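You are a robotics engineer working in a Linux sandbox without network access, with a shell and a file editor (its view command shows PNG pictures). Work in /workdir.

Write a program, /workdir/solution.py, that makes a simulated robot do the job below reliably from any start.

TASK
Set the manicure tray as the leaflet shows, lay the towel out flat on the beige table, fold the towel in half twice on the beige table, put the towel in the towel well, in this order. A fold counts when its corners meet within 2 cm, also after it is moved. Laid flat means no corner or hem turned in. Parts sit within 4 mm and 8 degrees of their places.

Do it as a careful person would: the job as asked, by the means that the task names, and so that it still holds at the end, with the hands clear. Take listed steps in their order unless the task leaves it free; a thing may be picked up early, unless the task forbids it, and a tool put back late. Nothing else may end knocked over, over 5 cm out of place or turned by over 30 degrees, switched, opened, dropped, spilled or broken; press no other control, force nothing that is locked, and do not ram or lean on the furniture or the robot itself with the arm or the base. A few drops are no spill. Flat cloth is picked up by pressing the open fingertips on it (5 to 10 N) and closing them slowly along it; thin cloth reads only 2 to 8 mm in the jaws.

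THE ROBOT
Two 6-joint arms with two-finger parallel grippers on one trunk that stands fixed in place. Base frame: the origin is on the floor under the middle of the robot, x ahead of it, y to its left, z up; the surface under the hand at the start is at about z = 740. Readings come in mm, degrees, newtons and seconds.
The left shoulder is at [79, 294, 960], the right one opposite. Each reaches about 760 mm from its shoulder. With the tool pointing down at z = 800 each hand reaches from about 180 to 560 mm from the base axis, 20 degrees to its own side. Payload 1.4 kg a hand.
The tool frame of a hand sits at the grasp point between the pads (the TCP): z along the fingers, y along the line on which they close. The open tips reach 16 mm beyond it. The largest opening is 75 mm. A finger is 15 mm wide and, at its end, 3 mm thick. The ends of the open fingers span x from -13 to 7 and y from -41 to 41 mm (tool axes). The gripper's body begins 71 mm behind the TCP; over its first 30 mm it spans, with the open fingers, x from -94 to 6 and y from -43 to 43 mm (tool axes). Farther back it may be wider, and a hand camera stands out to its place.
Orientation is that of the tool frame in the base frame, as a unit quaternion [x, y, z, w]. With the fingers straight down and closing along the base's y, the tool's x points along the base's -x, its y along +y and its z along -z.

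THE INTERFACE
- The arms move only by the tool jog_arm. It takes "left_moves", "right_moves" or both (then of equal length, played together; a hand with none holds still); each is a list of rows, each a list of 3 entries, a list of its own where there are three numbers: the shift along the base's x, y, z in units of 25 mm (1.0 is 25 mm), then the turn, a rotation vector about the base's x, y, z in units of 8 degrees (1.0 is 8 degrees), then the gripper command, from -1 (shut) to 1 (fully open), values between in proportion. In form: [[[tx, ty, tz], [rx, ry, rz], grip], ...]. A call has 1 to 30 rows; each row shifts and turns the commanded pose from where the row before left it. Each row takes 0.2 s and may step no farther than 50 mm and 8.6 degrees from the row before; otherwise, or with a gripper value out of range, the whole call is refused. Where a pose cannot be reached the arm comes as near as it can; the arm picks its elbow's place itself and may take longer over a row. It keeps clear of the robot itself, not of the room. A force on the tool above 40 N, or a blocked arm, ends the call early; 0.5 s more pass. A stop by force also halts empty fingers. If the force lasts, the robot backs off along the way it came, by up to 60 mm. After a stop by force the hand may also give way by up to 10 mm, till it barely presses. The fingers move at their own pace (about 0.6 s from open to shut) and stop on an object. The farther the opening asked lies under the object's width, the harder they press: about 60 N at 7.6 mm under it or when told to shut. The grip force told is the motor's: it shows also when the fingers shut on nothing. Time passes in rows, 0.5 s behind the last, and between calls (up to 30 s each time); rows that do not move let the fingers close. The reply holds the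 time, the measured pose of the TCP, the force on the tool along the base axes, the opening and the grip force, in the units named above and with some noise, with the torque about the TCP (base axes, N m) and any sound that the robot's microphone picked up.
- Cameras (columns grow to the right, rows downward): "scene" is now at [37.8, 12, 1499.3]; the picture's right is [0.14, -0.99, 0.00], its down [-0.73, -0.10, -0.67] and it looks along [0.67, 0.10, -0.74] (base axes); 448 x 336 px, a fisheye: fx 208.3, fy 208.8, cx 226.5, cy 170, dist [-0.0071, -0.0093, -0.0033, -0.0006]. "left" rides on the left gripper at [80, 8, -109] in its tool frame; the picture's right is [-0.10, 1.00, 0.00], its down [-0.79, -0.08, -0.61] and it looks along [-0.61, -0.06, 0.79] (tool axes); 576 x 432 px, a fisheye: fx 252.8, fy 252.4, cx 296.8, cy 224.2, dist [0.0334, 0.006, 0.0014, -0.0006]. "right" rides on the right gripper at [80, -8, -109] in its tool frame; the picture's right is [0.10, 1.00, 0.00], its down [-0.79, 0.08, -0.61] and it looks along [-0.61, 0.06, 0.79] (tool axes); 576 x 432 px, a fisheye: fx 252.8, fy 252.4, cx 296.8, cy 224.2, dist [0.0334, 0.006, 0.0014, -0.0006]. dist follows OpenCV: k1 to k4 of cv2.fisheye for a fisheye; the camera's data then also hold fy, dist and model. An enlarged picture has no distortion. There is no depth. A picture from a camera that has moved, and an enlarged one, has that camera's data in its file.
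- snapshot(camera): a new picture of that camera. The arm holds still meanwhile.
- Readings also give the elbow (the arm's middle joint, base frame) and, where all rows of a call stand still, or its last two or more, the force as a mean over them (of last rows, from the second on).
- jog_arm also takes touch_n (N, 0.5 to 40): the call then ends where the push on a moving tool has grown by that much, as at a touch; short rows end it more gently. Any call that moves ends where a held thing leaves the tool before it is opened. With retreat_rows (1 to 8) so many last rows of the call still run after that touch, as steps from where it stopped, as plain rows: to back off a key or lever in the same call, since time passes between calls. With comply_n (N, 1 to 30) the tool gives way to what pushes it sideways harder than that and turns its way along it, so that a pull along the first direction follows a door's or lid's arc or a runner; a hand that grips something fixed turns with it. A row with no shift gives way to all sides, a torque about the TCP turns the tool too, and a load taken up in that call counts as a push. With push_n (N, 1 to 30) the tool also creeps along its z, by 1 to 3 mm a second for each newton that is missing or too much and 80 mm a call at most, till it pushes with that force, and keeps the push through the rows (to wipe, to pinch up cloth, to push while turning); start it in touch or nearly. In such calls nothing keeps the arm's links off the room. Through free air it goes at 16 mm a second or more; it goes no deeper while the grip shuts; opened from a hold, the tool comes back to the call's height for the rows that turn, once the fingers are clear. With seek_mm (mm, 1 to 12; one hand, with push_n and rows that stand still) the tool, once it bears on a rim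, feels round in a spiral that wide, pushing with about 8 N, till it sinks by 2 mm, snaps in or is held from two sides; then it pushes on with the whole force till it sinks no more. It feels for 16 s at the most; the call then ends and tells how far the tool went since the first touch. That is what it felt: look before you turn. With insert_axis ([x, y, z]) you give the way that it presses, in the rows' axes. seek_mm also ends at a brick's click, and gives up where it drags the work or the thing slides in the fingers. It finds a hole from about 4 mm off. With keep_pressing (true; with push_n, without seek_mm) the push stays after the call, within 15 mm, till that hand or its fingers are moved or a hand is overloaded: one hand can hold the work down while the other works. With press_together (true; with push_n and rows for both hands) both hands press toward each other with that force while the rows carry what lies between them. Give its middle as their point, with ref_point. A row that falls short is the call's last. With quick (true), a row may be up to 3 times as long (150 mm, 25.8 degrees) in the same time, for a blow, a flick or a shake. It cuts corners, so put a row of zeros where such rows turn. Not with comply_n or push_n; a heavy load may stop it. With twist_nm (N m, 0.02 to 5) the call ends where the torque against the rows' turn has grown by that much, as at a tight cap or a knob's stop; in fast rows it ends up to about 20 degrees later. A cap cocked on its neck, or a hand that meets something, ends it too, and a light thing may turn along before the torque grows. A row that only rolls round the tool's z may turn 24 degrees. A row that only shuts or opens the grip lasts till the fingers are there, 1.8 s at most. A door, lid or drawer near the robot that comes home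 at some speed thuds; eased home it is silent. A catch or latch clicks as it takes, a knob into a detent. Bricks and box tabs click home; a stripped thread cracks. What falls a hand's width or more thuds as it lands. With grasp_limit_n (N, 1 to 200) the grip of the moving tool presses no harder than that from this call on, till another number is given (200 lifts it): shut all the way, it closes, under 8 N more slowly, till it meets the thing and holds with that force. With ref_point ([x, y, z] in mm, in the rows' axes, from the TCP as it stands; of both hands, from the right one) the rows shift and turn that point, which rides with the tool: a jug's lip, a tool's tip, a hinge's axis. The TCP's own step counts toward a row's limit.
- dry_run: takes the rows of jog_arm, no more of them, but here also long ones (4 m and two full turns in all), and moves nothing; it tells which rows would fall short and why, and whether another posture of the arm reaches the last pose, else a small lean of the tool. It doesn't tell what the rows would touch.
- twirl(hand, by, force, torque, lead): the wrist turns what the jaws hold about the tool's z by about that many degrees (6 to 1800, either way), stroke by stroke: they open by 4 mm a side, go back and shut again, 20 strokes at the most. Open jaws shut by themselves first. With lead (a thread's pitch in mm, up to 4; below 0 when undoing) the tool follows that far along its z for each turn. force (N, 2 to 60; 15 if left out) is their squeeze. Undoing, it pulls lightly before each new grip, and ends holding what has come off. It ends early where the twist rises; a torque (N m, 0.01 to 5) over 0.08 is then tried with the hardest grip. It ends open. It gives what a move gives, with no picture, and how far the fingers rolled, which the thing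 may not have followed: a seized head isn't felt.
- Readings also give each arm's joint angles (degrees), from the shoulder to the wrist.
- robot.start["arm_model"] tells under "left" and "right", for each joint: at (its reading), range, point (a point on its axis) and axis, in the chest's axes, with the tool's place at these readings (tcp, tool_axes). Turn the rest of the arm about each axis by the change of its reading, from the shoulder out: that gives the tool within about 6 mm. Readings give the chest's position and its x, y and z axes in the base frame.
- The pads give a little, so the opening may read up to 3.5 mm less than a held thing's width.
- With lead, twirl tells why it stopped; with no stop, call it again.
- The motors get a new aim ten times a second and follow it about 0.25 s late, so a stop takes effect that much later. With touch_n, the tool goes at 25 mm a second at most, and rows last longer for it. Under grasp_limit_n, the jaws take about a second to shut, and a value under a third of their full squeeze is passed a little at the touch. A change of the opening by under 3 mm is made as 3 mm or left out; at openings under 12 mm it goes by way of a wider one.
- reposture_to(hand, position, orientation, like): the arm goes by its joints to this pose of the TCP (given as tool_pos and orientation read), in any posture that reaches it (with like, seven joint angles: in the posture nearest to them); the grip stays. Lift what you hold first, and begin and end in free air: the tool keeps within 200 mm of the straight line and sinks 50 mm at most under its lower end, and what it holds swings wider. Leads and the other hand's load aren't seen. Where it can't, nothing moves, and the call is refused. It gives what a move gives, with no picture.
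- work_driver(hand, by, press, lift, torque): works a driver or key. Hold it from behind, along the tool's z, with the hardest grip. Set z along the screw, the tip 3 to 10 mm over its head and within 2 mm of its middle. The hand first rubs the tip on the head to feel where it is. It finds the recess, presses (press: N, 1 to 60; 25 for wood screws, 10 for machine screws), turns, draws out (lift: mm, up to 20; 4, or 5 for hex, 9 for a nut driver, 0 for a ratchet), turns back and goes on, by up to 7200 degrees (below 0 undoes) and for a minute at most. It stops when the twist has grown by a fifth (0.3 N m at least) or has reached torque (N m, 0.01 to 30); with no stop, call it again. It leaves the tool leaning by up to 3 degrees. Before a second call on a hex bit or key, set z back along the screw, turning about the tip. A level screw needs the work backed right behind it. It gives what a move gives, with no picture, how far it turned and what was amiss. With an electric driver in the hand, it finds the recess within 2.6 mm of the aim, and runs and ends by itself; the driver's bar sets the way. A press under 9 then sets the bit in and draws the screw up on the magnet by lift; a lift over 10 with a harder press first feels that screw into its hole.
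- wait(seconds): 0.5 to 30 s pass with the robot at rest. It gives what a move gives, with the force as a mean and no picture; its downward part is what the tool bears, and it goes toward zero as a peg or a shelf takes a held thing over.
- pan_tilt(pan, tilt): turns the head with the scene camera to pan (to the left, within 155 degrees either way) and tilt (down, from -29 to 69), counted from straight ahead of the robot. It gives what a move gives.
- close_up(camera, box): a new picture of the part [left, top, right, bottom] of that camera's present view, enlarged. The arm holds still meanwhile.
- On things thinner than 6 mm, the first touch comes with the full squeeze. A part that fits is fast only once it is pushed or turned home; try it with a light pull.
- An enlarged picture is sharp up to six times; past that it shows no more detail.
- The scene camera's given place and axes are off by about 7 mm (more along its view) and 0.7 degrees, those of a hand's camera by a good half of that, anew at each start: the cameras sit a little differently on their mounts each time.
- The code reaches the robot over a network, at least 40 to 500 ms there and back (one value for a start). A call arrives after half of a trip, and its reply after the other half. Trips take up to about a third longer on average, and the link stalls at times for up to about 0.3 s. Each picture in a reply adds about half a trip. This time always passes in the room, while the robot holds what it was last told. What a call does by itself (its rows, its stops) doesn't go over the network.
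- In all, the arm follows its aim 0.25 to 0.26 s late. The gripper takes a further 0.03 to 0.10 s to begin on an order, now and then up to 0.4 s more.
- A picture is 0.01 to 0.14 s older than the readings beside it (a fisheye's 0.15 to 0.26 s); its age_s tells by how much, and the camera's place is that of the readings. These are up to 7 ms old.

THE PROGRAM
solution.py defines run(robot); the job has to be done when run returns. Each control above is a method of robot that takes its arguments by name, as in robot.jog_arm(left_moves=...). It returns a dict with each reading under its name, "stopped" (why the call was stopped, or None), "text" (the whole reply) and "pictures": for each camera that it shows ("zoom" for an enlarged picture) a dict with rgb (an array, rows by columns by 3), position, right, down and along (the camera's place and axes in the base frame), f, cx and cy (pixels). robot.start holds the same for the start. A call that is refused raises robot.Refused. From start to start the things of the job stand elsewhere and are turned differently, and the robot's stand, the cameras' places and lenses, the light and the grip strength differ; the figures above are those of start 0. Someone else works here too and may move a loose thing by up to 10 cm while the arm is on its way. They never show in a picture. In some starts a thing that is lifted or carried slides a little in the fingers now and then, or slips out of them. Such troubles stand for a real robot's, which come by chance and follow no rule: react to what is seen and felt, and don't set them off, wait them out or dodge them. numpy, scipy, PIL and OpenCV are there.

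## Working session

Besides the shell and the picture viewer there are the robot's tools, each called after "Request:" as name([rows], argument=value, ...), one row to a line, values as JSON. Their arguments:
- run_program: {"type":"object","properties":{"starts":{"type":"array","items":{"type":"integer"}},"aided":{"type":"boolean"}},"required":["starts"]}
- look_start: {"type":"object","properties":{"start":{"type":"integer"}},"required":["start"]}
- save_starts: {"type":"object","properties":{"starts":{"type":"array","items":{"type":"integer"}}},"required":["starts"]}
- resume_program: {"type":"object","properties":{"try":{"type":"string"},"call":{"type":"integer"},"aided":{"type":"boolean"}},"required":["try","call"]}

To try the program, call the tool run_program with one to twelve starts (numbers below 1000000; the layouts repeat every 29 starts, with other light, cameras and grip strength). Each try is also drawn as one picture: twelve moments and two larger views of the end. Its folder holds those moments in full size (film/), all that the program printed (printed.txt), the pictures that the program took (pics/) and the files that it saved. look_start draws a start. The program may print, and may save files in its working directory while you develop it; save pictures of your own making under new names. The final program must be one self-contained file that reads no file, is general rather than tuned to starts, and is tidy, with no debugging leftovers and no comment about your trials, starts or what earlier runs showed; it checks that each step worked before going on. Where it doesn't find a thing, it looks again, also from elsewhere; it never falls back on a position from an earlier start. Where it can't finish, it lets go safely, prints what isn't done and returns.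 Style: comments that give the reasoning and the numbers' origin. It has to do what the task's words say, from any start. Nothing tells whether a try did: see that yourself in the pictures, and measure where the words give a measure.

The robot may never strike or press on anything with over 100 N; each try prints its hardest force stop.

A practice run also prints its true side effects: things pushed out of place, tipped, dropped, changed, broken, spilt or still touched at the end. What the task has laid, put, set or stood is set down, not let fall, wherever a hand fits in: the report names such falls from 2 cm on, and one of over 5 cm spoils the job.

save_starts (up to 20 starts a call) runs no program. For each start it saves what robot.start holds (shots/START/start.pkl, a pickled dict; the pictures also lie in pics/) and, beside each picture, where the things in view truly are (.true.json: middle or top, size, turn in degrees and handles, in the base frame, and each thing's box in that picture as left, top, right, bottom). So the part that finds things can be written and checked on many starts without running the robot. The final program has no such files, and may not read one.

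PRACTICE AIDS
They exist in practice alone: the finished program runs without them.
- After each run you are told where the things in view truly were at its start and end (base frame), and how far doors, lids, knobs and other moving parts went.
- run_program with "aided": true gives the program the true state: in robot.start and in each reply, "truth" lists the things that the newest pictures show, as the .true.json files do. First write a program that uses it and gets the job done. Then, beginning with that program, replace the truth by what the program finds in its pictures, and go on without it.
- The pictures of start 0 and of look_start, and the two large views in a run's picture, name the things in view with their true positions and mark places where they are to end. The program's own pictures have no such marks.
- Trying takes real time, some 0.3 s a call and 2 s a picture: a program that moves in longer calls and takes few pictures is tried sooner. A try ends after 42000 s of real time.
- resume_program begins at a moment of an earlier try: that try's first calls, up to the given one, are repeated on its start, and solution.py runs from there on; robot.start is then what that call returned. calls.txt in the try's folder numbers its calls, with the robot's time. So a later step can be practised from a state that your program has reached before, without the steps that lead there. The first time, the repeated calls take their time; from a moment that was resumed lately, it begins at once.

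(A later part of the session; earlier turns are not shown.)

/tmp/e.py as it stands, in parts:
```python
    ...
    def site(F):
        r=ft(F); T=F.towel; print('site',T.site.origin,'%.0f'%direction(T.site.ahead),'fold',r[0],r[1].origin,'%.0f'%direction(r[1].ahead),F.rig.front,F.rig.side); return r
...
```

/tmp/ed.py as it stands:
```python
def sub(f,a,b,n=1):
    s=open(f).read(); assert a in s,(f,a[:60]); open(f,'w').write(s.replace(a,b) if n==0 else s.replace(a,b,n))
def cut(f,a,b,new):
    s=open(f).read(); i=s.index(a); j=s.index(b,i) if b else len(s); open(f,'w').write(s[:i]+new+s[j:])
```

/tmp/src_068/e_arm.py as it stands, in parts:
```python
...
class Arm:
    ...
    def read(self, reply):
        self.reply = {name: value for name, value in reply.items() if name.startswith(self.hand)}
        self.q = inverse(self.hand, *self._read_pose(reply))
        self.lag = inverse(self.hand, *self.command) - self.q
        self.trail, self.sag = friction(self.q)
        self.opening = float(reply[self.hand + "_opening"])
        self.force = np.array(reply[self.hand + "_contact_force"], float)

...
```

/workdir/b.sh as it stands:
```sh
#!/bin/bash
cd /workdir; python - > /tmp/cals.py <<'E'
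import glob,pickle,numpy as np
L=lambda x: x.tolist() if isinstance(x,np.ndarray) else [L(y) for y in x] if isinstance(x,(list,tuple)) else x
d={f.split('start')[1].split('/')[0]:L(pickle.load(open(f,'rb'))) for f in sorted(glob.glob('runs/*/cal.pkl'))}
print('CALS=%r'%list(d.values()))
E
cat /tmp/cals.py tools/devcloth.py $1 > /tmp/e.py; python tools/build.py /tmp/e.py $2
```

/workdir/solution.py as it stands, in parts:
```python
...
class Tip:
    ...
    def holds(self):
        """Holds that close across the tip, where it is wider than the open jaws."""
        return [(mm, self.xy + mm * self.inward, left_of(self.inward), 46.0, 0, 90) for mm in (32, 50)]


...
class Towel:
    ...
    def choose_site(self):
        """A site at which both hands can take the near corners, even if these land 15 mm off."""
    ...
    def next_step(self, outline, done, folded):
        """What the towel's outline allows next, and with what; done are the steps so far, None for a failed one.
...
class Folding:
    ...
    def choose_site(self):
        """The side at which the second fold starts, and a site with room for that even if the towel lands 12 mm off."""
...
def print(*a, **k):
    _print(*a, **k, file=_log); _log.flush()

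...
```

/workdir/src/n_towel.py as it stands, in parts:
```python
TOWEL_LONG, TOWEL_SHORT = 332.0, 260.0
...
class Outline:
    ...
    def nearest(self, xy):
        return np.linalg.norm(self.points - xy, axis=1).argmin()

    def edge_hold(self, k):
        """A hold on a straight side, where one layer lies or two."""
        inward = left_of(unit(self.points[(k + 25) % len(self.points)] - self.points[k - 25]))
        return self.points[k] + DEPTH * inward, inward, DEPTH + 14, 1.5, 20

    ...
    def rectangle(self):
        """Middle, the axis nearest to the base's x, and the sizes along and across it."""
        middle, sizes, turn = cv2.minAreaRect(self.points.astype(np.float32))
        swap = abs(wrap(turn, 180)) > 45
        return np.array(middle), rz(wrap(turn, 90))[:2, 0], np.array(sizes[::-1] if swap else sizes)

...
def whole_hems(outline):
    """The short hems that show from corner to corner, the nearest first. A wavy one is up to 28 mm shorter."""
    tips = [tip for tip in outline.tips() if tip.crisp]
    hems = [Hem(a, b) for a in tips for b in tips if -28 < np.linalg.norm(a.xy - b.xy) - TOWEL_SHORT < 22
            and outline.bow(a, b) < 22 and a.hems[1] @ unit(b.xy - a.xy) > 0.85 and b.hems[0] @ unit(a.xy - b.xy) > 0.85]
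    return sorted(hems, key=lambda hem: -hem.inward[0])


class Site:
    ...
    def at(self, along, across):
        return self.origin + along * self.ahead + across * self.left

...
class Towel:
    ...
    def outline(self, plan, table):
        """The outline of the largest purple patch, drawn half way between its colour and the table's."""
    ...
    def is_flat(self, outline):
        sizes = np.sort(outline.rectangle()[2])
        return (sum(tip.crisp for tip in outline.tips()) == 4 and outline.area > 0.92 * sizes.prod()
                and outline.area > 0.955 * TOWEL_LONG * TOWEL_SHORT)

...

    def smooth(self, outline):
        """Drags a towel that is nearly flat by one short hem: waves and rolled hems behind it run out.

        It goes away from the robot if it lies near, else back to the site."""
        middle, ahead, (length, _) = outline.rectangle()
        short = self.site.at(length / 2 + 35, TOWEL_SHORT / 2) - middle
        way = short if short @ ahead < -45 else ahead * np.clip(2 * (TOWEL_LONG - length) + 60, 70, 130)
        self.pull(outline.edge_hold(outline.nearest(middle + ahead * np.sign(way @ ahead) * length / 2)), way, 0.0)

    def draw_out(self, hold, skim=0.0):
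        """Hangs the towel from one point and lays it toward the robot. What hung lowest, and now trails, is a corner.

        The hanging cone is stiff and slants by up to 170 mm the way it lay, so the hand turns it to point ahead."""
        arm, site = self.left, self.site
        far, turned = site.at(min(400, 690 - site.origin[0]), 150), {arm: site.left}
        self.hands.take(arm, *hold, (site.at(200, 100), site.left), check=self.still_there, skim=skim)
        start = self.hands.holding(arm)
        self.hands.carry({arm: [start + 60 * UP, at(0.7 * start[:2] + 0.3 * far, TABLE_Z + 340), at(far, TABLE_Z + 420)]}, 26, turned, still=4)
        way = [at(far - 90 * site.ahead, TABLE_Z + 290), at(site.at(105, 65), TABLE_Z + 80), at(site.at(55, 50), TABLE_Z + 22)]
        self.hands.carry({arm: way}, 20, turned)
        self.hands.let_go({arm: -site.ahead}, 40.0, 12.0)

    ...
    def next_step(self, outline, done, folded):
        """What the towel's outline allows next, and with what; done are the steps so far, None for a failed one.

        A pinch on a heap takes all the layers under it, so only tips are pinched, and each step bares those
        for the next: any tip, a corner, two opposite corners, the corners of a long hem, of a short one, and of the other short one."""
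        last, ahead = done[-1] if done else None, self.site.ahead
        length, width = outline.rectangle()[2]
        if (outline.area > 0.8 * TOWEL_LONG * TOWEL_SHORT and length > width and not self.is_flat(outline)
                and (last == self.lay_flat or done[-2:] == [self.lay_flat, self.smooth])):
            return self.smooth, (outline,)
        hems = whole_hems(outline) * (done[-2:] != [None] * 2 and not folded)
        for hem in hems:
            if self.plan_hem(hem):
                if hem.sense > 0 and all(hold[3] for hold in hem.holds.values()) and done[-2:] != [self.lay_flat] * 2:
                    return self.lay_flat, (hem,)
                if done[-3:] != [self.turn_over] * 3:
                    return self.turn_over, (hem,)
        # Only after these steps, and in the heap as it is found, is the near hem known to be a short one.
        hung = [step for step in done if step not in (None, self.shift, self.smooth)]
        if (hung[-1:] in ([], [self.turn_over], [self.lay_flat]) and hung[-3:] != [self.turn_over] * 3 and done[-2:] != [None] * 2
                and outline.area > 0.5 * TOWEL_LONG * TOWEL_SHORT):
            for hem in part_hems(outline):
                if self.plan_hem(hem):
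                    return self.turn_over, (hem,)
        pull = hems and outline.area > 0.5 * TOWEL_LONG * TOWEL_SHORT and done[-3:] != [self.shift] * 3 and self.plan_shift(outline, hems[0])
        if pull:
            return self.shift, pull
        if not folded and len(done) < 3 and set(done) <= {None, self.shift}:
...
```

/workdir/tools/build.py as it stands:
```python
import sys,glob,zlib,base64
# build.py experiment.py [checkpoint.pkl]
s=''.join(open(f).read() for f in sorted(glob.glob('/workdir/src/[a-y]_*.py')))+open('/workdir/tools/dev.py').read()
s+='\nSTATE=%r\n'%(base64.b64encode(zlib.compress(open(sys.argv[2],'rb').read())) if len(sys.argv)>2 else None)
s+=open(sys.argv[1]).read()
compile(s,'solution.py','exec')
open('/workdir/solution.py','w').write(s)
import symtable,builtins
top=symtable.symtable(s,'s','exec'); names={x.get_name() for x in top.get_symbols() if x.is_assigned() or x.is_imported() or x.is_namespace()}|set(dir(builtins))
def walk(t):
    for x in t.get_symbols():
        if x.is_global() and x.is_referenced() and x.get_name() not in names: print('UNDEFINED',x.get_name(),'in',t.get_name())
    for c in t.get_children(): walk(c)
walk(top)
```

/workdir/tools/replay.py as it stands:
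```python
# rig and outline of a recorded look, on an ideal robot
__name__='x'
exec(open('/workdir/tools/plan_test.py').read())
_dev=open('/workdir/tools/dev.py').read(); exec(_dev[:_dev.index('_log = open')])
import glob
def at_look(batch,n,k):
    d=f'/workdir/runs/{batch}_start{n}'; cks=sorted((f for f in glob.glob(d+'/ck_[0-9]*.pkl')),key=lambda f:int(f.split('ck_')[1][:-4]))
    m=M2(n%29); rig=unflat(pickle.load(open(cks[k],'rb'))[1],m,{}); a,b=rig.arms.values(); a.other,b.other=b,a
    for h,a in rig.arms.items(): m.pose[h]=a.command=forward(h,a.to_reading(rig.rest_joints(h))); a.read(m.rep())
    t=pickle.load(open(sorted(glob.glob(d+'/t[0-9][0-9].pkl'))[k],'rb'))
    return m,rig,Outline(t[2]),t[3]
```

```bash
cd /workdir && for n in 172 173; do echo == $n; sed -n '/^site/,$p' runs/069_start$n/log.txt | grep -v "^  let\|^   GAPS" | cut -c1-190 | head -40; done; python tools/holds.py v/m.png 260 069 172:0-9 173:0-14
```

```text
== 172
site [270. 272.] -5 fold -1 [290. 248.] 5 250.0 580.0
None call 761 t 875 [[612, 368, 744], [536, 302, 743], [395, 193, 756], [557, 360, 743]] open 0.29 top 811.0 sides [100 178 232  55] area 272 rect [141. 281.]
 pinch left [538.1 338.8] L 2 op 56.0 cost 0 yaw 53 tilt 0 -> 8.2
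shift call 777 t 909 [[611, 356, 774], [540, 312, 743], [330, 289, 744], [368, 539, 746]] open 0.64 top 785.0 sides [ 88 211 252 305] area 560 rect [294. 256.]
 pinch left [408.7 517.1] L 1 op 54.0 cost 18 yaw 80 tilt 38 -> 5.1
 pinch right [372.8 298.3] L 1 op 54.0 cost 34 yaw 80 tilt 49 -> 6.3
lay_flat call 814 t 991 [[538, 523, 744], [534, 271, 743], [293, 275, 743], [302, 533, 745]] open 0.73 top 764.0 sides [252 241 257 236] area 628 rect [245. 274.]
 pinch left [343.4 523.8] L 1 op 54.0 cost 17 yaw -262 tilt 38 -> 3.3
 pinch right [332.  286.6] L 1 op 54.0 cost 23 yaw 82 tilt 44 -> 3.4
lay_flat call 852 t 1064 [[538, 518, 744], [530, 263, 743], [292, 274, 743], [307, 526, 744]] open 0.71 top 764.0 sides [255 238 251 230] area 609 rect [241. 277.]
 pinch left [349.1 517.3] L 1 op 54.0 cost 17 yaw -261 tilt 38 -> 4.4
 pinch right [331.9 279.3] L 1 op 54.0 cost 23 yaw 73 tilt 44 -> 3.8
turn_over call 885 t 1140 [[352, 530, 743], [335, 276, 752], [390, 267, 749], [403, 517, 752]] open 0.58 top 760.0 sides [255  55 249  53] area 514 rect [202. 270.]
 pinch left [393.4 509.4] L 1 op 54.0 cost 20 yaw -267 tilt 30 -> 3.9
 pinch right [377.2 288.3] L 1 op 54.0 cost 30 yaw 71 tilt 44 -> 5.4
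lay_flat call 922 t 1218 [[304, 528, 743], [283, 281, 746], [507, 252, 743], [520, 510, 743]] open 0.67 top 765.0 sides [247 225 257 216] area 573 rect [225. 280.]
 pinch left [344.7 503.2] L 1 op 54.0 cost 20 yaw -265 tilt 30 -> 3.7
 pinch right [325.  288.7] L 1 op 54.0 cost 23 yaw 75 tilt 44 -> 6.1
turn_over call 954 t 1292 [[405, 513, 751], [381, 265, 749], [323, 264, 743], [341, 522, 744]] open 0.6 top 760.0 sides [248  58 258  64] area 532 rect [206. 270.]
 pinch left [382.7 501.8] L 1 op 54.0 cost 18 yaw 84 tilt 30 -> 3.9
 pinch right [364.6 275.7] L 1 op 54.0 cost 25 yaw 74 tilt 44 -> 4.1
lay_flat call 990 t 1364 [[524, 521, 747], [509, 265, 749], [275, 282, 743], [299, 537, 744]] open 0.71 top 762.0 sides [255 235 255 226] area 606 rect [239. 273.]
 pinch left [340.5 516.3] L 1 op 54.0 cost 18 yaw 82 tilt 38 -> 3.9
 pinch right [315.9 291.6] L 1 op 54.0 cost 23 yaw 81 tilt 44 -> 6.0
lay_flat call 1025 t 1441 [[530, 512, 748], [512, 257, 749], [276, 284, 743], [305, 536, 743]] open 0.71 top 769.0 sides [255 238 253 226] area 611 rect [242. 284.]
 pinch left [346.3 522.1] L 1 op 54.0 cost 17 yaw -267 tilt 38 -> 3.9
 pinch right [317.6 292.8] L 1 op 54.0 cost 23 yaw 79 tilt 44 -> 3.8
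turn_over call 1058 t 1513 [[346, 533, 743], [318, 278, 743], [381, 269, 749], [403, 521, 751]] open 0.6 top 760.0 sides [256  64 252  59] area 531 rect [205. 273.]
 pinch left [387.2 512.7] L 1 op 54.0 cost 18 yaw 84 tilt 38 -> 3.8
 pinch right [359.2 285.6] L 1 op 54.0 cost 23 yaw 78 tilt 44 -> 5.5
lay_flat call 1095 t 1590 [[281, 532, 743], [261, 281, 743], [520, 261, 749], [535, 516, 748]] open 0.79 top 763.0 sides [252 260 255 254] area 677 rect [265. 275.]
 pinch left [487.4 297. ] L 0 op 46.0 cost 35 yaw -54 tilt 44 -> 4.1
 pinch right [286.1 302.5] L 0 op 46.0 cost 42 yaw 56 tilt 49 -> 5.1
turn_over call 1128 t 1674 [[469, 248, 745], [389, 296, 772], [505, 514, 767], [487, 489, 743]] open 0.33 top 787.0 sides [ 96 246  39 241] area 285 rect [134. 296.]
 pinch left [504.3 507.9] L 0 op 46.0 cost 11 yaw -88 tilt 20 -> 7.5
draw_out call 1149 t 1724 [[719, 320, 744], [578, 469, 743], [308, 325, 743], [489, 400, 743]] open 0.57 top 770.0 sides [205 306 195 243] area 464 rect [364. 220.]
 pinch left [688.6 316.4] L 0 op 46.0 cost 90 yaw -46 tilt 49 -> 6.7
draw_corner call 1170 t 1775 [[325, 326, 749], [438, 357, 743], [537, 384, 743], [576, 439, 745]] open 0.4 top 783.0 sides [117 102  67 275] area 335 rect [304. 147.]
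 pinch left [568.3 395.6] L 1 op 54.0 cost 29 yaw -13 tilt 38 -> 4.4
 pinch right [331.4 308. ] L 0 op 46.0 cost 32 yaw 67 tilt 44 -> 8.6
== 173
site [260. 120.] 0 fold -1 [290. 160.] 0 194.0 480.0
None call 703 t 857 [[430, 269, 743], [367, 182, 743], [247, 66, 752], [378, 252, 757]] open 0.27 top 811.0 sides [107 167 228  56] area 238 rect [122. 275.]
 pinch left [395.2 221. ] L 2 op 56.0 cost 7 yaw -121 tilt 0 -> 2.3
 pinch right [278.5  88.6] L 0 op 46.0 cost 22 yaw 69 tilt 38 -> 5.6
  STOP the arm stopped: stopped in row 6 (left hand): the held thing left the tool; the commanded pose is now the measured one [('left', [5.0, -31.0, 22.0, -15.0, -10.0, -87.0], {'wall': (35
Towel: the arm stopped: stopped in row 6 (left hand): the held thing left the tool; the commanded pose is now the measured one
turn_over call 738 t 946 [[381, 158, 748], [592, 135, 743], [295, 133, 746], [405, 144, 758]] open 0.28 top 785.0 sides [212 297 111  29] area 235 rect [300. 118.]
 pinch left [488.9 182.6] L 2 op 56.0 cost 18 yaw 2 tilt 10 -> 0.0
 pinch left [491.5 176.1] L 2 op 63.0 cost 22 yaw -8 tilt 10 -> 0.0
 pinch left [494.1 169.6] L 2 op 70.0 cost 23 yaw -8 tilt 10 -> 1.7
Towel: the left hand got no cloth
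turn_over call 765 t 1004 [[383, 157, 748], [602, 134, 743], [292, 146, 745], [404, 138, 757]] open 0.29 top 783.0 sides [220 310 112  29] area 231 rect [304. 112.]
 pinch left [490.3 166. ] L 2 op 56.0 cost 20 yaw -7 tilt 10 -> 0.0
 pinch left [491.9 159.1] L 2 op 63.0 cost 26 yaw -17 tilt 20 -> 0.0
 pinch left [493.5 152.3] L 2 op 70.0 cost 60 yaw 43 tilt 20 -> 6.9
 pinch right [325.1 156. ] L 0 op 46.0 cost 27 yaw 63 tilt 38 -> 0.0
 pinch right [306.2 146.9] L 0 op 53.0 cost 23 yaw 53 tilt 38 -> 0.0
 pinch right [287.2 137.9] L 0 op 60.0 cost 22 yaw 73 tilt 30 -> 0.0
Towel: the right hand got no cloth
turn_over call 815 t 1125 [[386, 145, 750], [608, 119, 743], [307, 171, 743], [405, 131, 757]] open 0.28 top 783.0 sides [223 305 106  24] area 219 rect [301. 106.]
 pinch left [425.1 190.1] L 0 op 46.0 cost 0 yaw -78 tilt 0 -> 5.3
site [250. 152.] 0 fold -1 [290. 168.] 0 194.0 480.0
draw_out call 837 t 1170 [[588, 290, 756], [590, 193, 743], [308, 148, 743], [392, 227, 743]] open 0.42 top 781.0 sides [ 97 285 115 206] area 361 rect [328. 167.]
 pinch left [567.  298.6] L 0 op 46.0 cost 10 yaw -113 tilt 0 -> 5.6
draw_corner call 856 t 1231 [[302, 201, 743], [414, 281, 742], [629, 389, 743], [472, 305, 746]] open 0.44 top 777.0 sides [137 240 178 199] area 374 rect [399. 154.]
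 pinch left [618.  387.9] L 0 op 46.0 cost 14 yaw -2 tilt 30 -> 8.2
 pinch right [319.2 229. ] L 0 op 46.0 cost 21 yaw 58 tilt 38 -> 5.9
lay_across call 892 t 1313 [[260, 163, 765], [415, 208, 743], [242, 441, 754], [473, 351, 743]] open 0.43 top 794.0 sides [163 289 247 285] area 357 rect [249. 271.]
 pinch left [432.8 360.3] L 1 op 54.0 cost 21 yaw 61 tilt 0 -> 6.3
 pinch right [284.2 190.9] L 0 op 46.0 cost 6 yaw 58 tilt 20 -> 7.9
lay_across call 927 t 1392 [[278, 138, 779], [406, 154, 743], [487, 401, 745], [317, 440, 748]] open 0.61 top 781.0 sides [134 259 174 307] area 514 rect [212. 314.]
 pinch left [448.1 398.7] L 1 op 54.0 cost 14 yaw 78 tilt 30 -> 5.9
 pinch right [299.3 170. ] L 0 op 46.0 cost 6 yaw 50 tilt 20 -> 8.2
lay_across call 962 t 1476 [[308, 137, 743], [517, 228, 743], [282, 451, 768], [315, 336, 747]] open 0.54 top 772.0 sides [227 324 120 199] area 471 rect [245. 327.]
 pinch left [485.6 256.1] L 1 op 54.0 cost 20 yaw 31 tilt 0 -> 6.9
 pinch right [298.9 161.5] L 1 op 54.0 cost 17 yaw 41 tilt 30 -> 6.6
turn_over call 992 t 1553 [[534, 179, 774], [513, 398, 757], [308, 379, 749], [356, 127, 747]] open 0.73 top 774.0 sides [220 206 256 187] area 643 rect [278. 260.]
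 pinch left [353.2 372.6] L 1 op 54.0 cost 27 yaw -74 tilt 0 -> 5.6
 pinch right [393.6 151.6] L 1 op 54.0 cost 7 yaw -268 tilt 20 -> 4.0
lay_flat call 1028 t 1632 [[569, 170, 743], [600, 394, 743], [263, 415, 748], [247, 165, 743]] open 0.99 top 764.0 sides [226 337 250 322] area 865 rect [343. 261.]
```

View /workdir/v/m.png

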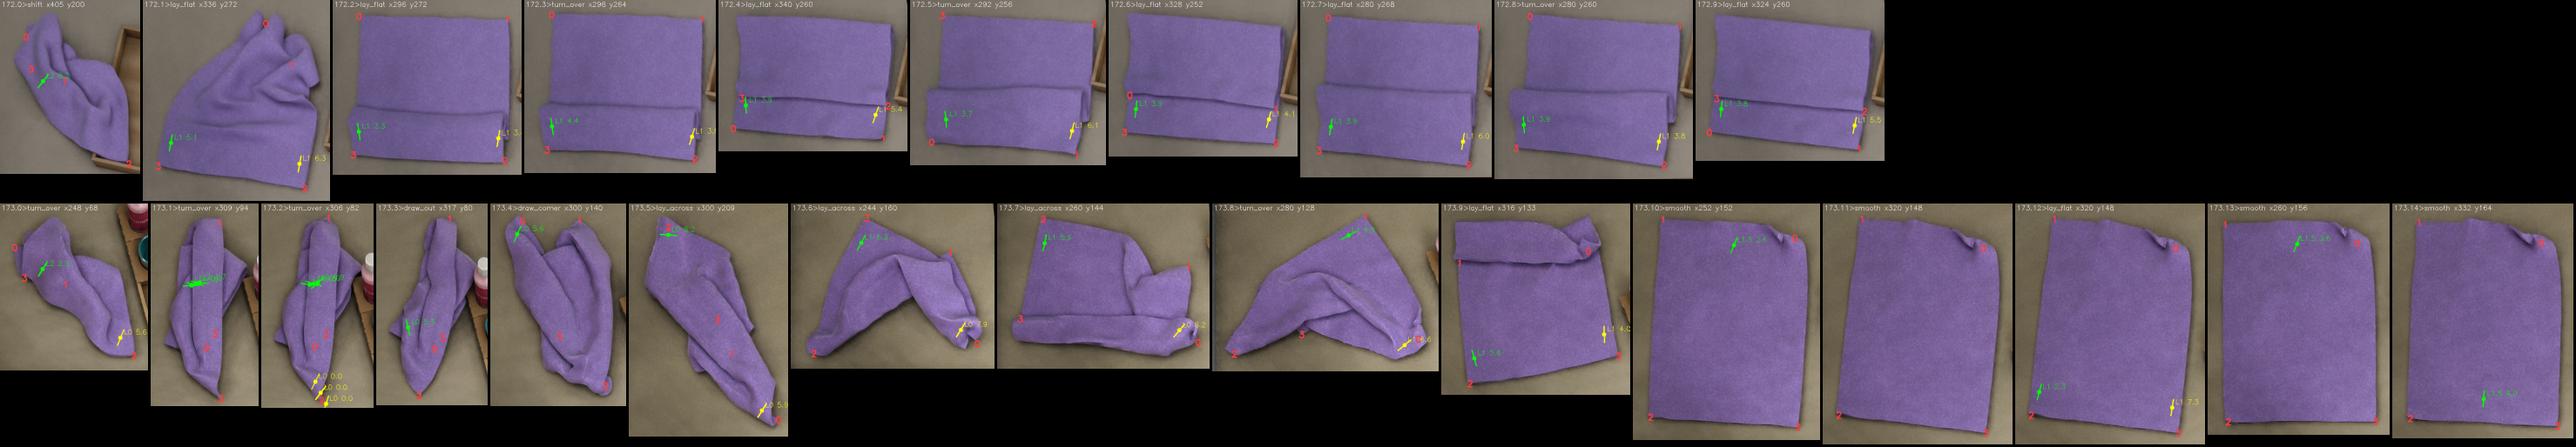

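```bash
cd /workdir && cat > /tmp/e1.py <<'E'
exec(open('/tmp/ed.py').read())
f='src/n_towel.py'
cut(f,'''    def smooth(self, outline):''','''    def draw_out(''','''    def plan_smooth(self, outline):
        """A pull by one short hem: away from the robot if the towel lies near, else back to the site."""
        middle, ahead, (length, _) = outline.rectangle()
        short = self.site.at(length / 2 + 35, TOWEL_SHORT / 2) - middle
        way = short if short @ ahead < -45 else ahead * np.clip(2 * (TOWEL_LONG - length) + 60, 70, 115)
        return outline.edge_hold(outline.nearest(middle + ahead * np.sign(way @ ahead) * length / 2)), way, 0.0

    def smooth(self, *pull):
        """Drags a towel that is nearly flat: pleats, waves and rolled hems behind the hand run out."""
        self.pull(*pull)

''')
cut(f,'''        """What the towel's outline allows next''','''        hems = whole_hems(outline) *''','''        """What the towel's outline allows next, and with what; done are the steps so far, None for a failed one.

        A pinch on a heap takes all the layers under it, so only tips are pinched, and each step bares those for the
        next: any tip, a corner, two opposite corners, the corners of a long hem, of a short one, and of the other short one."""
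        last, ahead = done[-1] if done else None, self.site.ahead
        hung = [step for step in done if step not in (None, self.shift, self.smooth)]
        if (hung[-1:] == [self.lay_flat] and self.lay_flat in done[-2:] and not self.is_flat(outline)
                and outline.area > max(0.6 * TOWEL_LONG * TOWEL_SHORT, 0.8 * outline.rectangle()[2].prod())):
            pull = self.plan_smooth(outline)
            if last != self.smooth or pull[1] @ ahead < 0:
                return self.smooth, pull
''')
sub(f,'''and done[-2:] != [self.lay_flat] * 2:''','''and (hung[-2:] != [self.lay_flat] * 2 or self.is_flat(outline)):''')
sub(f,'''        hung = [step for step in done if step not in (None, self.shift, self.smooth)]
        if (hung[-1:] in ([], ''','''        if (hung[-1:] in ([], ''')
E
python /tmp/e1.py; sed -n '/def next_step/,/def put_down/p' src/n_towel.py | head -34; cat src/m_cloth.py
```

```text
    def next_step(self, outline, done, folded):
        """What the towel's outline allows next, and with what; done are the steps so far, None for a failed one.

        A pinch on a heap takes all the layers under it, so only tips are pinched, and each step bares those for the
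        next: any tip, a corner, two opposite corners, the corners of a long hem, of a short one, and of the other short one."""
        last, ahead = done[-1] if done else None, self.site.ahead
        hung = [step for step in done if step not in (None, self.shift, self.smooth)]
        if (hung[-1:] == [self.lay_flat] and self.lay_flat in done[-2:] and not self.is_flat(outline)
                and outline.area > max(0.6 * TOWEL_LONG * TOWEL_SHORT, 0.8 * outline.rectangle()[2].prod())):
            pull = self.plan_smooth(outline)
            if last != self.smooth or pull[1] @ ahead < 0:
                return self.smooth, pull
        hems = whole_hems(outline) * (done[-2:] != [None] * 2 and not folded)
        for hem in hems:
            if self.plan_hem(hem):
                if hem.sense > 0 and all(hold[3] for hold in hem.holds.values()) and (hung[-2:] != [self.lay_flat] * 2 or self.is_flat(outline)):
                    return self.lay_flat, (hem,)
                if done[-3:] != [self.turn_over] * 3:
                    return self.turn_over, (hem,)
        # Only after these steps, and in the heap as it is found, is the near hem known to be a short one.
        if (hung[-1:] in ([], [self.turn_over], [self.lay_flat]) and hung[-3:] != [self.turn_over] * 3 and done[-2:] != [None] * 2
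                and outline.area > 0.5 * TOWEL_LONG * TOWEL_SHORT):
            for hem in part_hems(outline):
                if self.plan_hem(hem):
                    return self.turn_over, (hem,)
        pull = hems and outline.area > 0.5 * TOWEL_LONG * TOWEL_SHORT and done[-3:] != [self.shift] * 3 and self.plan_shift(outline, hems[0])
        if pull:
            return self.shift, pull
        if not folded and len(done) < 3 and set(done) <= {None, self.shift}:
            hem = begun_hem(outline)
            if self.plan_hem(hem):
                return self.turn_over, (hem,)
            # The corner is out of the right hand's reach, or lies on the tray: it trails when the hem is drawn away.
            corner, hold, goal = hem.ends[0][-1][1], hem.ends[1][0][1:], self.site.at(130, 225)


CLOTH_Z = TABLE_Z + 4.0                         # the top of one layer
LAYER = 3.0                                     # one layer's thickness under a finger
# Let go from this height, a pinched loop springs open; on the table it would stay as a wave or roll under.
DROP = 34.0


class Pinch:
    """Where the hand stands as it closes on cloth.

    On a heap (no layers given) both fingers close on xy. At a hem the inner finger
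    pins the layers at xy while the outer one sweeps along the table and pushes them up.
    If that one skims so many mm over the table, the layers under it stay where they are."""

    def __init__(self, xy, inward, yaw, pitch, opening, layers, skim):
        self.xy, self.inward, self.opening, self.layers, self.skim = np.array(xy[:2]), inward, opening, layers, skim
        self.yaw, self.pitch, self.R, self.edge = yaw, pitch, tool_R(yaw, pitch), np.clip(0.6 * pitch - 3, -9, 6)
        self.hold = np.array([self.edge, 0.0, 13.0])        # where the cloth leaves the fingers (tool axes)
        self.cost = self.askew = 0.0

    def pose(self, width):
        # The hand leans so that both fingers bear, till the cloth has buckled up between them.
        width = max(width, 5.0 + 2 * LAYER * self.layers)
        turn = rot(np.cross(self.inward, UP) * math.asin((LAYER * self.layers - self.skim) / max(width, 0.6 * self.opening)))
        middle = at(self.xy, TABLE_Z + LAYER * max(self.layers, 1)) - turn @ self.inward * width / 2 * (self.layers > 0)
        return middle - turn @ self.R @ [self.edge, 0, TIP], turn @ self.R

    def hover(self):
        p, R = self.pose(self.opening)
        return p + 45 * UP, R

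    def turned(self, inward):
        """The tool's axes once the cloth is turned, lying level, to run along inward."""
        return rz(direction(inward) - direction(self.inward) + self.askew) @ self.R

    def closing(self, inward):
        return direction(self.turned(inward)[:, 1])


class Postures:
    """Ways for an arm to hold cloth at about one point, with their costs."""

    def __init__(self, points, axes, joints, gaps, cost=None, shapes=None):
        self.points, self.axes, self.joints, self.gaps, self.cost, self.shapes = points, axes, joints, gaps, cost, shapes


class Carriage:
    """The postures in which an arm can hold cloth along a way, and the best run through them."""

    PITCH, ROLL, SPIN = combinations([-20, -10, 0, 12, 25, 38, 50, 62, 75, 90], [-40, -25, -12, 0, 12, 25, 40], range(-108, 109, 18))
    # Where the hand has no room, the cloth may be held this far off the way.
    DODGES = np.array([[0, 0, 0], [0, 15, 8], [0, -15, 0], [0, 0, 25], [-30, 10, 0], [0, 15, 45], [-60, 15, 10], [0, 0, 75]], float)

    LEANS = np.array([ry(a) @ rx(b) for a in (-30, -20, -10, 0, 10, 20, 30) for b in (-12, 0, 12)])

    def __init__(self, room, arm, pinch, points, inward, level):
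        self.layers = [Postures(points[:1], arm.pose()[1][None], arm.joints()[None], room.gaps_to_things(arm, [arm.joints()], 10.0)[0])]
        hold, wanted = pinch.hold, pinch.R if inward is None else pinch.turned(inward)
        for k, point in enumerate(points[1:], 1):
            R = np.vstack([tool_R(arm.heading(point), self.PITCH, self.ROLL) @ rz(self.SPIN), wanted @ self.LEANS])
            # Jaws that end turned against the cloth, or that slant it, leave it twisted.
            late = (k / (len(points) - 1)) ** 4
            slant, turn = np.degrees(np.arccos(np.clip(R[:, 2] @ wanted[2], -1, 1))), wrap(direction(R[..., 1]) - direction(wanted[:, 1]))
            awkward = (0, late, 1)[level] * 0.025 * slant ** 2 + (inward is not None) * late * (0.02 * turn ** 2 + 0.5 * (level > 0) * np.abs(turn))
            found = []
            for dodge in self.DODGES:
                joints = arm.inverse(point + dodge - R @ hold, R)
                # Only postures that the arm can get to from the last point are worth testing.
                some = (arm.margin(joints) > 3) & (spatial.distance.cdist(joints, self.layers[-1].joints, "chebyshev").min(1) < 45)
                if some.any():
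                    gaps, (centres, radii) = room.gaps_to_things(arm, joints[some], 10.0)
                    cost = awkward[some] + strain(arm, joints[some]) + nearness(gaps) + (0.4 + 0.6 * late) * np.linalg.norm(dodge)
                    best = np.argsort(cost)[:400]
                    found.append((np.tile(point + dodge, (len(best), 1)), R[some][best], joints[some][best], gaps[best],
                                  cost[best], centres[:, best].swapaxes(0, 1)))
                    if cost.min() < 25 + 0.7 * np.linalg.norm(dodge):
                        break
            if not found:
                raise NoWay("the cloth cannot be carried so far")
            *columns, centres = map(np.concatenate, zip(*found))
            self.layers.append(Postures(*columns, (centres.swapaxes(0, 1), radii)))
        self.keys = self.shapes = None

    def choose(self, others=None, caution=0.0):
        """Picks tool axes that change little and keep clear of the other arm's shapes."""
        best, backs = np.zeros(1), []
        for k, (last, layer) in enumerate(zip(self.layers, self.layers[1:])):
            turn = np.arccos(np.clip((layer.axes.reshape(-1, 9) @ last.axes.reshape(-1, 9).T - 1) / 2, -1, 1))
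            # The camera, 150 mm from the cloth, must not swing farther than there is room at both ends.
            swing = np.clip(150 * turn - np.clip(layer.gaps[:, None], 8, None) - np.clip(last.gaps, 8, None), 0, None)
            total = (best + 0.008 * np.degrees(turn) ** 2 + 0.05 * swing ** 2
                     + 0.002 * spatial.distance.cdist(layer.joints, last.joints, "sqeuclidean"))
            best = total.min(1) + layer.cost + (nearness(gaps_between(layer.shapes, others[k]) - caution) if others else 0)
            backs.append(total.argmin(1))
        k, self.keys, self.shapes = best.argmin(), [], []
        for layer, back in zip(self.layers[:0:-1], backs[::-1]):
            self.keys.insert(0, (layer.points[k], layer.axes[k]))
            self.shapes.insert(0, (layer.shapes[0][:, k], layer.shapes[1]))
            k = back[k]
        self.keys.insert(0, (self.layers[0].points[0], self.layers[0].axes[0]))


class ClothHands:
    """Pinching, carrying and letting go of cloth with one hand or both."""

    def __init__(self, rig):
        self.rig, self.room = rig, rig.room
        self.held = {}                          # the pinch of each arm that holds cloth
        self.ends = {}

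    def pinches(self, arm, xy, inward, opening, layers=0, give=40, end=None, beside=(), skim=0.0):
        """The ways to pinch at xy, closing within give degrees of inward, the best first.

        With end, (place, inward), the wrist must also have room to turn the cloth that way;
        beside are the shapes of the other arm where that is to come."""
        found = []
        for off, sense, pitch in zip(*combinations(range(-give, give + 1, 10), (-90, 90), (-30, -20, -10, 0, 10, 20, 30, 38, 44, 49))):
            way = rz(off) @ at(inward, 0)
            pinch = Pinch(xy, way, direction(way) + sense, pitch, opening, layers, skim)
            pinch.askew, pinch.cost = off, 16 * (off / max(give, 1)) ** 2 + 0.012 * pitch ** 2 * (1.5 if pitch < 0 else 1)
            if end:
                pinch.cost += min(0.1 * max(abs(wrap(pinch.closing(end[1]) - 90 - arm.heading(end[0]))) - 95, 0) ** 2, 120)
            found.append(pinch)
        costs = np.array([pinch.cost for pinch in found])
        for width, poses in ((opening, [p.hover() for p in found]), (opening, [p.pose(opening) for p in found]),
                             (10.0, [p.pose(10.0) for p in found])):
            joints = arm.inverse(*map(np.array, zip(*poses)))
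            costs[arm.margin(joints) < 2] = np.inf
            some = costs < 300
            if some.any():
                gaps, shapes = self.room.gaps_to_things(arm, joints[some], width)
                for other in [self.room.other_arm(arm), *beside]:
                    gaps = np.minimum(gaps, gaps_between(shapes, other))
                costs[some] += (nearness(gaps) + strain(arm, joints[some])) / 3
        if end and layers and some.any():
            # A hand that has to slant at the end lets its corner fall some mm off.
            R, holds = (np.array(column)[some] for column in zip(*[(pinch.turned(end[1]), pinch.hold) for pinch in found]))
            joints = arm.inverse(at(end[0], TABLE_Z + DROP) - np.einsum("kij,kj->ki", R, holds), R)
            costs[some] += np.minimum(nearness(self.room.gaps_to_things(arm, joints, 10.0)[0]) + strain(arm, joints), 20)
        for pinch, cost in zip(found, costs):
            pinch.cost = cost
        return [found[k] for k in np.argsort(costs) if costs[k] < 300]

    def take(self, arm, xy, inward, opening, layers=0, give=40, end=None, beside=(), check=None, skim=0.0):
        """Pinches the cloth; jaws that stay empty try again, wider and deeper.

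        A heap looks longer than it is by its height's shadow, so there they try nearer to the head."""
        for more in (0.0, 7.0, 14.0):
            deeper = xy + more * (inward if layers else -3 * unit(xy))
            ways = self.pinches(arm, deeper, inward, min(opening + more, 75.0), layers, give, end, beside, skim)
            for pinch in ways[:2] + ways[3::4][:4]:
                try:
                    down = [arm.inverse(*pinch.pose(mm)) for mm in (pinch.opening, 10.0)]
                    self.room.travel(arm, arm.inverse(*pinch.hover()), pinch.opening, then=down)
                    break
                except NoWay:
                    continue
            else:
                raise Trouble("the %s hand cannot get at the cloth" % arm.hand)
            if check and not more:
                check()
            self.held[arm] = pinch
            width = self.pinch(arm, pinch)
            # One layer mostly reads 4 to 6 mm, and two read 7 or more.
            if EMPTY + 0.5 < width < (6.8 if skim and more < 14 else 12 + 2 * layers):
                return pinch
            skim += 2.5 * np.sign(skim * (width - 5))
            self.let_go({arm: np.zeros(2)}, width + 30)
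            if width > 12:
                # From a thick bunch the towel would stand out sideways and sweep over the tray.
                raise Trouble("the %s hand took a whole bunch" % arm.hand)
        raise Trouble("the %s hand got no cloth" % arm.hand)

    def pinch(self, arm, pinch):
        """Presses the open tips on the cloth and closes them slowly; returns what the jaws read."""
        p, R = pinch.pose(pinch.opening)
        arm.through([(p + 12 * UP, R)], step=12.0)
        arm.settle(p + 12 * UP, R, mm=1.5, tries=2)
        way = arm.commands(arm.solve(line([arm.pose(), (p, R)], 4.0)))
        push = arm.pressing([0, 0, -max(6.0, 3.5 + pinch.layers)])
        widths = list(np.arange(pinch.opening - 4, 4, -4.0)) + [0.0] * 3
        closing = arm.commands(arm.solve([pinch.pose(mm) for mm in widths]), arm.inverse(p, R))
        try:
            drive({arm: (way + [way[-1] + push * k for k in (0.5, 1, 1)] + [q + push for q in closing],
                         [grip_for(mm) for mm in [pinch.opening] * (3 + len(way)) + widths])}, grasp_limit_n=200)
        except Trouble:
            if arm.opening >= EMPTY:
                raise
        return arm.opening

    def holding(self, arm):
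        p, R = arm.pose()
        return p + R @ self.held[arm].hold

    def plan_carry(self, ways, spacing, step, inward, level):
        """True joint angles for each row, {arm: joints}, that take the cloth along its ways."""
        points = {arm: np.vstack([self.holding(arm), way]) for arm, way in ways.items()}
        length = np.max([np.linalg.norm(np.diff(p, axis=0), axis=1) for p in points.values()], 0)
        marks = np.concatenate([[0.0]] + [k + np.linspace(0, 1, int(mm / spacing) + 2)[1:] for k, mm in enumerate(length)])
        runs = {arm: Carriage(self.room, arm, self.held[arm], np.array([np.interp(marks, np.arange(len(p)), c) for c in p.T]).T,
                              inward and inward[arm], level) for arm, p in points.items()}
        first, second = list(runs.values())[0], list(runs.values())[-1]
        if first is second:
            first.choose([self.room.other_arm(*ways)] * len(marks), self.room.caution)
        else:
            # Each arm in turn makes the best of where the other has chosen to be.
            second.choose()
            for one, other in ((first, second), (second, first)) * 2:
                one.choose(other.shapes, self.room.caution)
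        keys = {arm: run.keys for arm, run in runs.items()}
        rows = np.max([[max(mm / step, deg / 6.0, 0.5) for mm, deg in map(pose_gap, way[:-1], way[1:])] for way in keys.values()], 0)
        ends = np.r_[0, np.cumsum(rows)]
        # Speed rises over the first three rows and falls over the last three, so that the cloth swings little.
        count = int(ends[-1]) + 4
        speed = np.minimum(1, np.minimum(np.arange(count) + 1, count - np.arange(count)) / 4)
        times = np.interp(np.cumsum(speed) / speed.sum() * ends[-1], ends, np.arange(len(ends)))
        poses = {arm: [between(way[k], way[k + 1], t - k) for t in times for k in [min(int(t), len(way) - 2)]] for arm, way in keys.items()}
        return {arm: arm.solve([(p - R @ self.held[arm].hold, R) for p, R in way]) for arm, way in poses.items()}

    def cleared(self, arm, joints):
        """The way, bent round what it would graze between its planned points; None if 40 mm do not suffice."""
        need = min(self.room.gaps_to_things(arm, [arm.joints()], 10.0)[0][0], 6.0) - 5

        def lacks(way):
            return np.maximum(need - self.room.gaps_to_things(arm, way, 10.0)[0], 0) + 100 * (arm.margin(way) < -2)

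        joints = np.array(joints)
        for _ in range(5):
            if not lacks(joints).any():
                return list(joints)
            (p, R), bump = arm.forward(joints), np.exp(-((np.arange(len(joints)) - lacks(joints).argmax()) / 3.0) ** 2)
            joints = min((arm.inverse(p + np.outer(bump, d), R) for d in 10 * np.vstack([np.eye(3), -np.eye(3)])), key=lambda way: lacks(way).sum())
        return None

    def carry(self, ways, step=20.0, inward=None, level=0, still=2, exact=False):
        """Takes the held cloth through points, {arm: points}, the hands in step with each other.

        With inward, {arm: direction}, the hands turn the cloth so; with level 1 it ends level, with 2 it stays so.
        With exact, nothing moves unless they can end within 18 mm and 15 degrees of what is asked."""
        for caution, spacing in ((0.0, 65.0), (10.0, 40.0), (24.0, 28.0)):
            with self.room.careful(caution):
                joints = self.plan_carry(ways, spacing, step, inward, level)
            joints = {arm: self.cleared(arm, way) for arm, way in joints.items()}
            if all(joints.values()) and allowed(joints):
                break
        else:
            raise NoWay("no clear way to carry the cloth")
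        for arm, way in joints.items() if exact else ():
            (p, R), pinch = arm.forward(way[-1]), self.held[arm]
            if np.linalg.norm(p + R @ pinch.hold - ways[arm][-1]) > 18 or abs(wrap(direction(R[:, 1]) - pinch.closing(inward[arm]))) > 15:
                raise NoWay("the hand cannot bring the cloth there")
        commands = {arm: arm.commands(way) for arm, way in joints.items()}
        self.ends = {arm: arm.forward(way[-1]) for arm, way in joints.items()}
        drive({arm: (way + way[-1:] * still, [arm.grip] * (len(way) + still)) for arm, way in commands.items()})
        if min(arm.opening for arm in ways) < EMPTY:
            raise Trouble("the cloth slipped out")

    def settle(self):
        """Makes up for what the hands have fallen short of the end of their last way."""
        for arm, pose in self.ends.items():
            arm.settle(*pose, mm=1.5, tries=2)

    def let_go(self, ways, opening=50.0, wipe=0.0):
        """Opens with the inner finger at rest, then wipes the hem outward and rises; {arm: outward}."""
        plans = {}
        for arm, outward in ways.items():
            p, R = arm.pose()
            out = at(outward, 0)
            spread = (opening - arm.opening) / 2 * abs(R[:, 1] @ out)
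            offsets = [out * spread * t for t in (0.2, 0.5, 0.8, 1, 1)] + [out * (spread + wipe * t) + 8 * UP for t in (0, 0.33, 0.66, 1)]
            offsets += [offsets[-1] + mm * UP for mm in (10, 25, 45)]
            joints = [arm.joints()]
            least = min(self.room.gaps(arm, joints, opening)[0] - 1, 12.0)
            for d in offsets:
                # Where a thing or a joint's limit is in the way, the hand only rises.
                here = arm.forward(joints[-1])[0]
                for q in (arm.inverse(p + d, R), arm.inverse(at(here, p[2] + d[2]), R), joints[-1]):
                    if arm.margin(q) > 0 and self.room.gaps(arm, [q], opening)[0] > least:
                        break
                joints.append(q)
            widths = arm.opening + (opening - arm.opening) * np.minimum(1, np.arange(1, len(joints)) / 3.5)
            plans[arm] = arm.commands(joints[1:]), [grip_for(mm) for mm in widths]
            self.held.pop(arm, None)
        drive(plans)
```

```bash
cd /workdir && cat exp26.py; ./b.sh exp26.py; python -c "import ast;ast.parse(open('solution.py').read())"; cat > /tmp/t64.py <<'E'
exec(open('/workdir/tools/replay.py').read())
for n,k,names in ((172,2,['shift','lay_flat']),(173,10,['turn_over','lay_flat']),(173,11,['turn_over','lay_flat','smooth']),(173,12,['turn_over','lay_flat','smooth','smooth']),(173,15,['lay_flat','smooth','lay_flat','smooth','smooth']),(173,0,[]),(172,0,[])):
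    m,rig,o,c=at_look('069',n,k); T=Towel(rig); T.site=T.choose_site()
    s,a=T.next_step(o,[getattr(T,x) for x in names],False); print(n,k,s.__name__,a[1] if len(a)>1 else a[0].holds.values() if hasattr(a[0],'holds') else '')
E
python /tmp/t64.py; ./b.sh exp26.py
```

```text
def run(robot):
    robot=Counted(robot); rig=load_cal(robot); tell_stops(rig); S=fake_set(rig,robot)
    try:
        S.make_room(); F=Folding(S); T=F.towel; F.follow_tray(); spy(robot,T,False); watch(robot,T)
        print('site',T.site.origin,'%.0f'%direction(T.site.ahead),'fold',F.side,F.site.origin,'%.0f'%direction(F.site.ahead),rig.front,rig.side); capped(T,10)
        F.finish(); print('DONE')
    except (Trouble,SystemError) as e: print('TROUBLE',e)
    except Exception:
        import traceback; print('EXC',traceback.format_exc()[-700:])
172 2 smooth [114.9  -4.2]
173 10 smooth [69.9 -4.2]
173 11 lay_flat dict_values([(array([356.8, 178.2]), array([ 1. , -0.1]), 54.0, 1, 30, (array([305., 167.]), array([1., 0.]))), (array([383.5, 403.8]), array([ 1. , -0.1]), 54.0, 1, 30, (array([305., 397.]), array([1., 0.])))])
173 12 lay_flat dict_values([(array([356.8, 178.1]), array([ 1. , -0.1]), 54.0, 1, 30, (array([305., 167.]), array([1., 0.]))), (array([383.5, 403.9]), array([ 1. , -0.1]), 54.0, 1, 30, (array([305., 397.]), array([1., 0.])))])
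173 15 turn_over dict_values([(array([318.9, 178.8]), array([ 1., -0.]), 54.0, 1, 30, (array([305., 167.]), array([1., 0.]))), (array([323.2, 399.6]), array([1. , 0.1]), 54.0, 1, 30, (array([305., 397.]), array([1., 0.])))])
173 0 turn_over dict_values([(array([286.5,  82.6]), array([1. , 0.1]), 54.0, 1, 30, (array([315., 135.]), array([1., 0.]))), (array([388.7, 214.3]), array([ 0.8, -0.6]), 58.0, 2, 30, (array([315., 365.]), array([1., 0.])))])
172 0 shift [-110.5  153.3]
```

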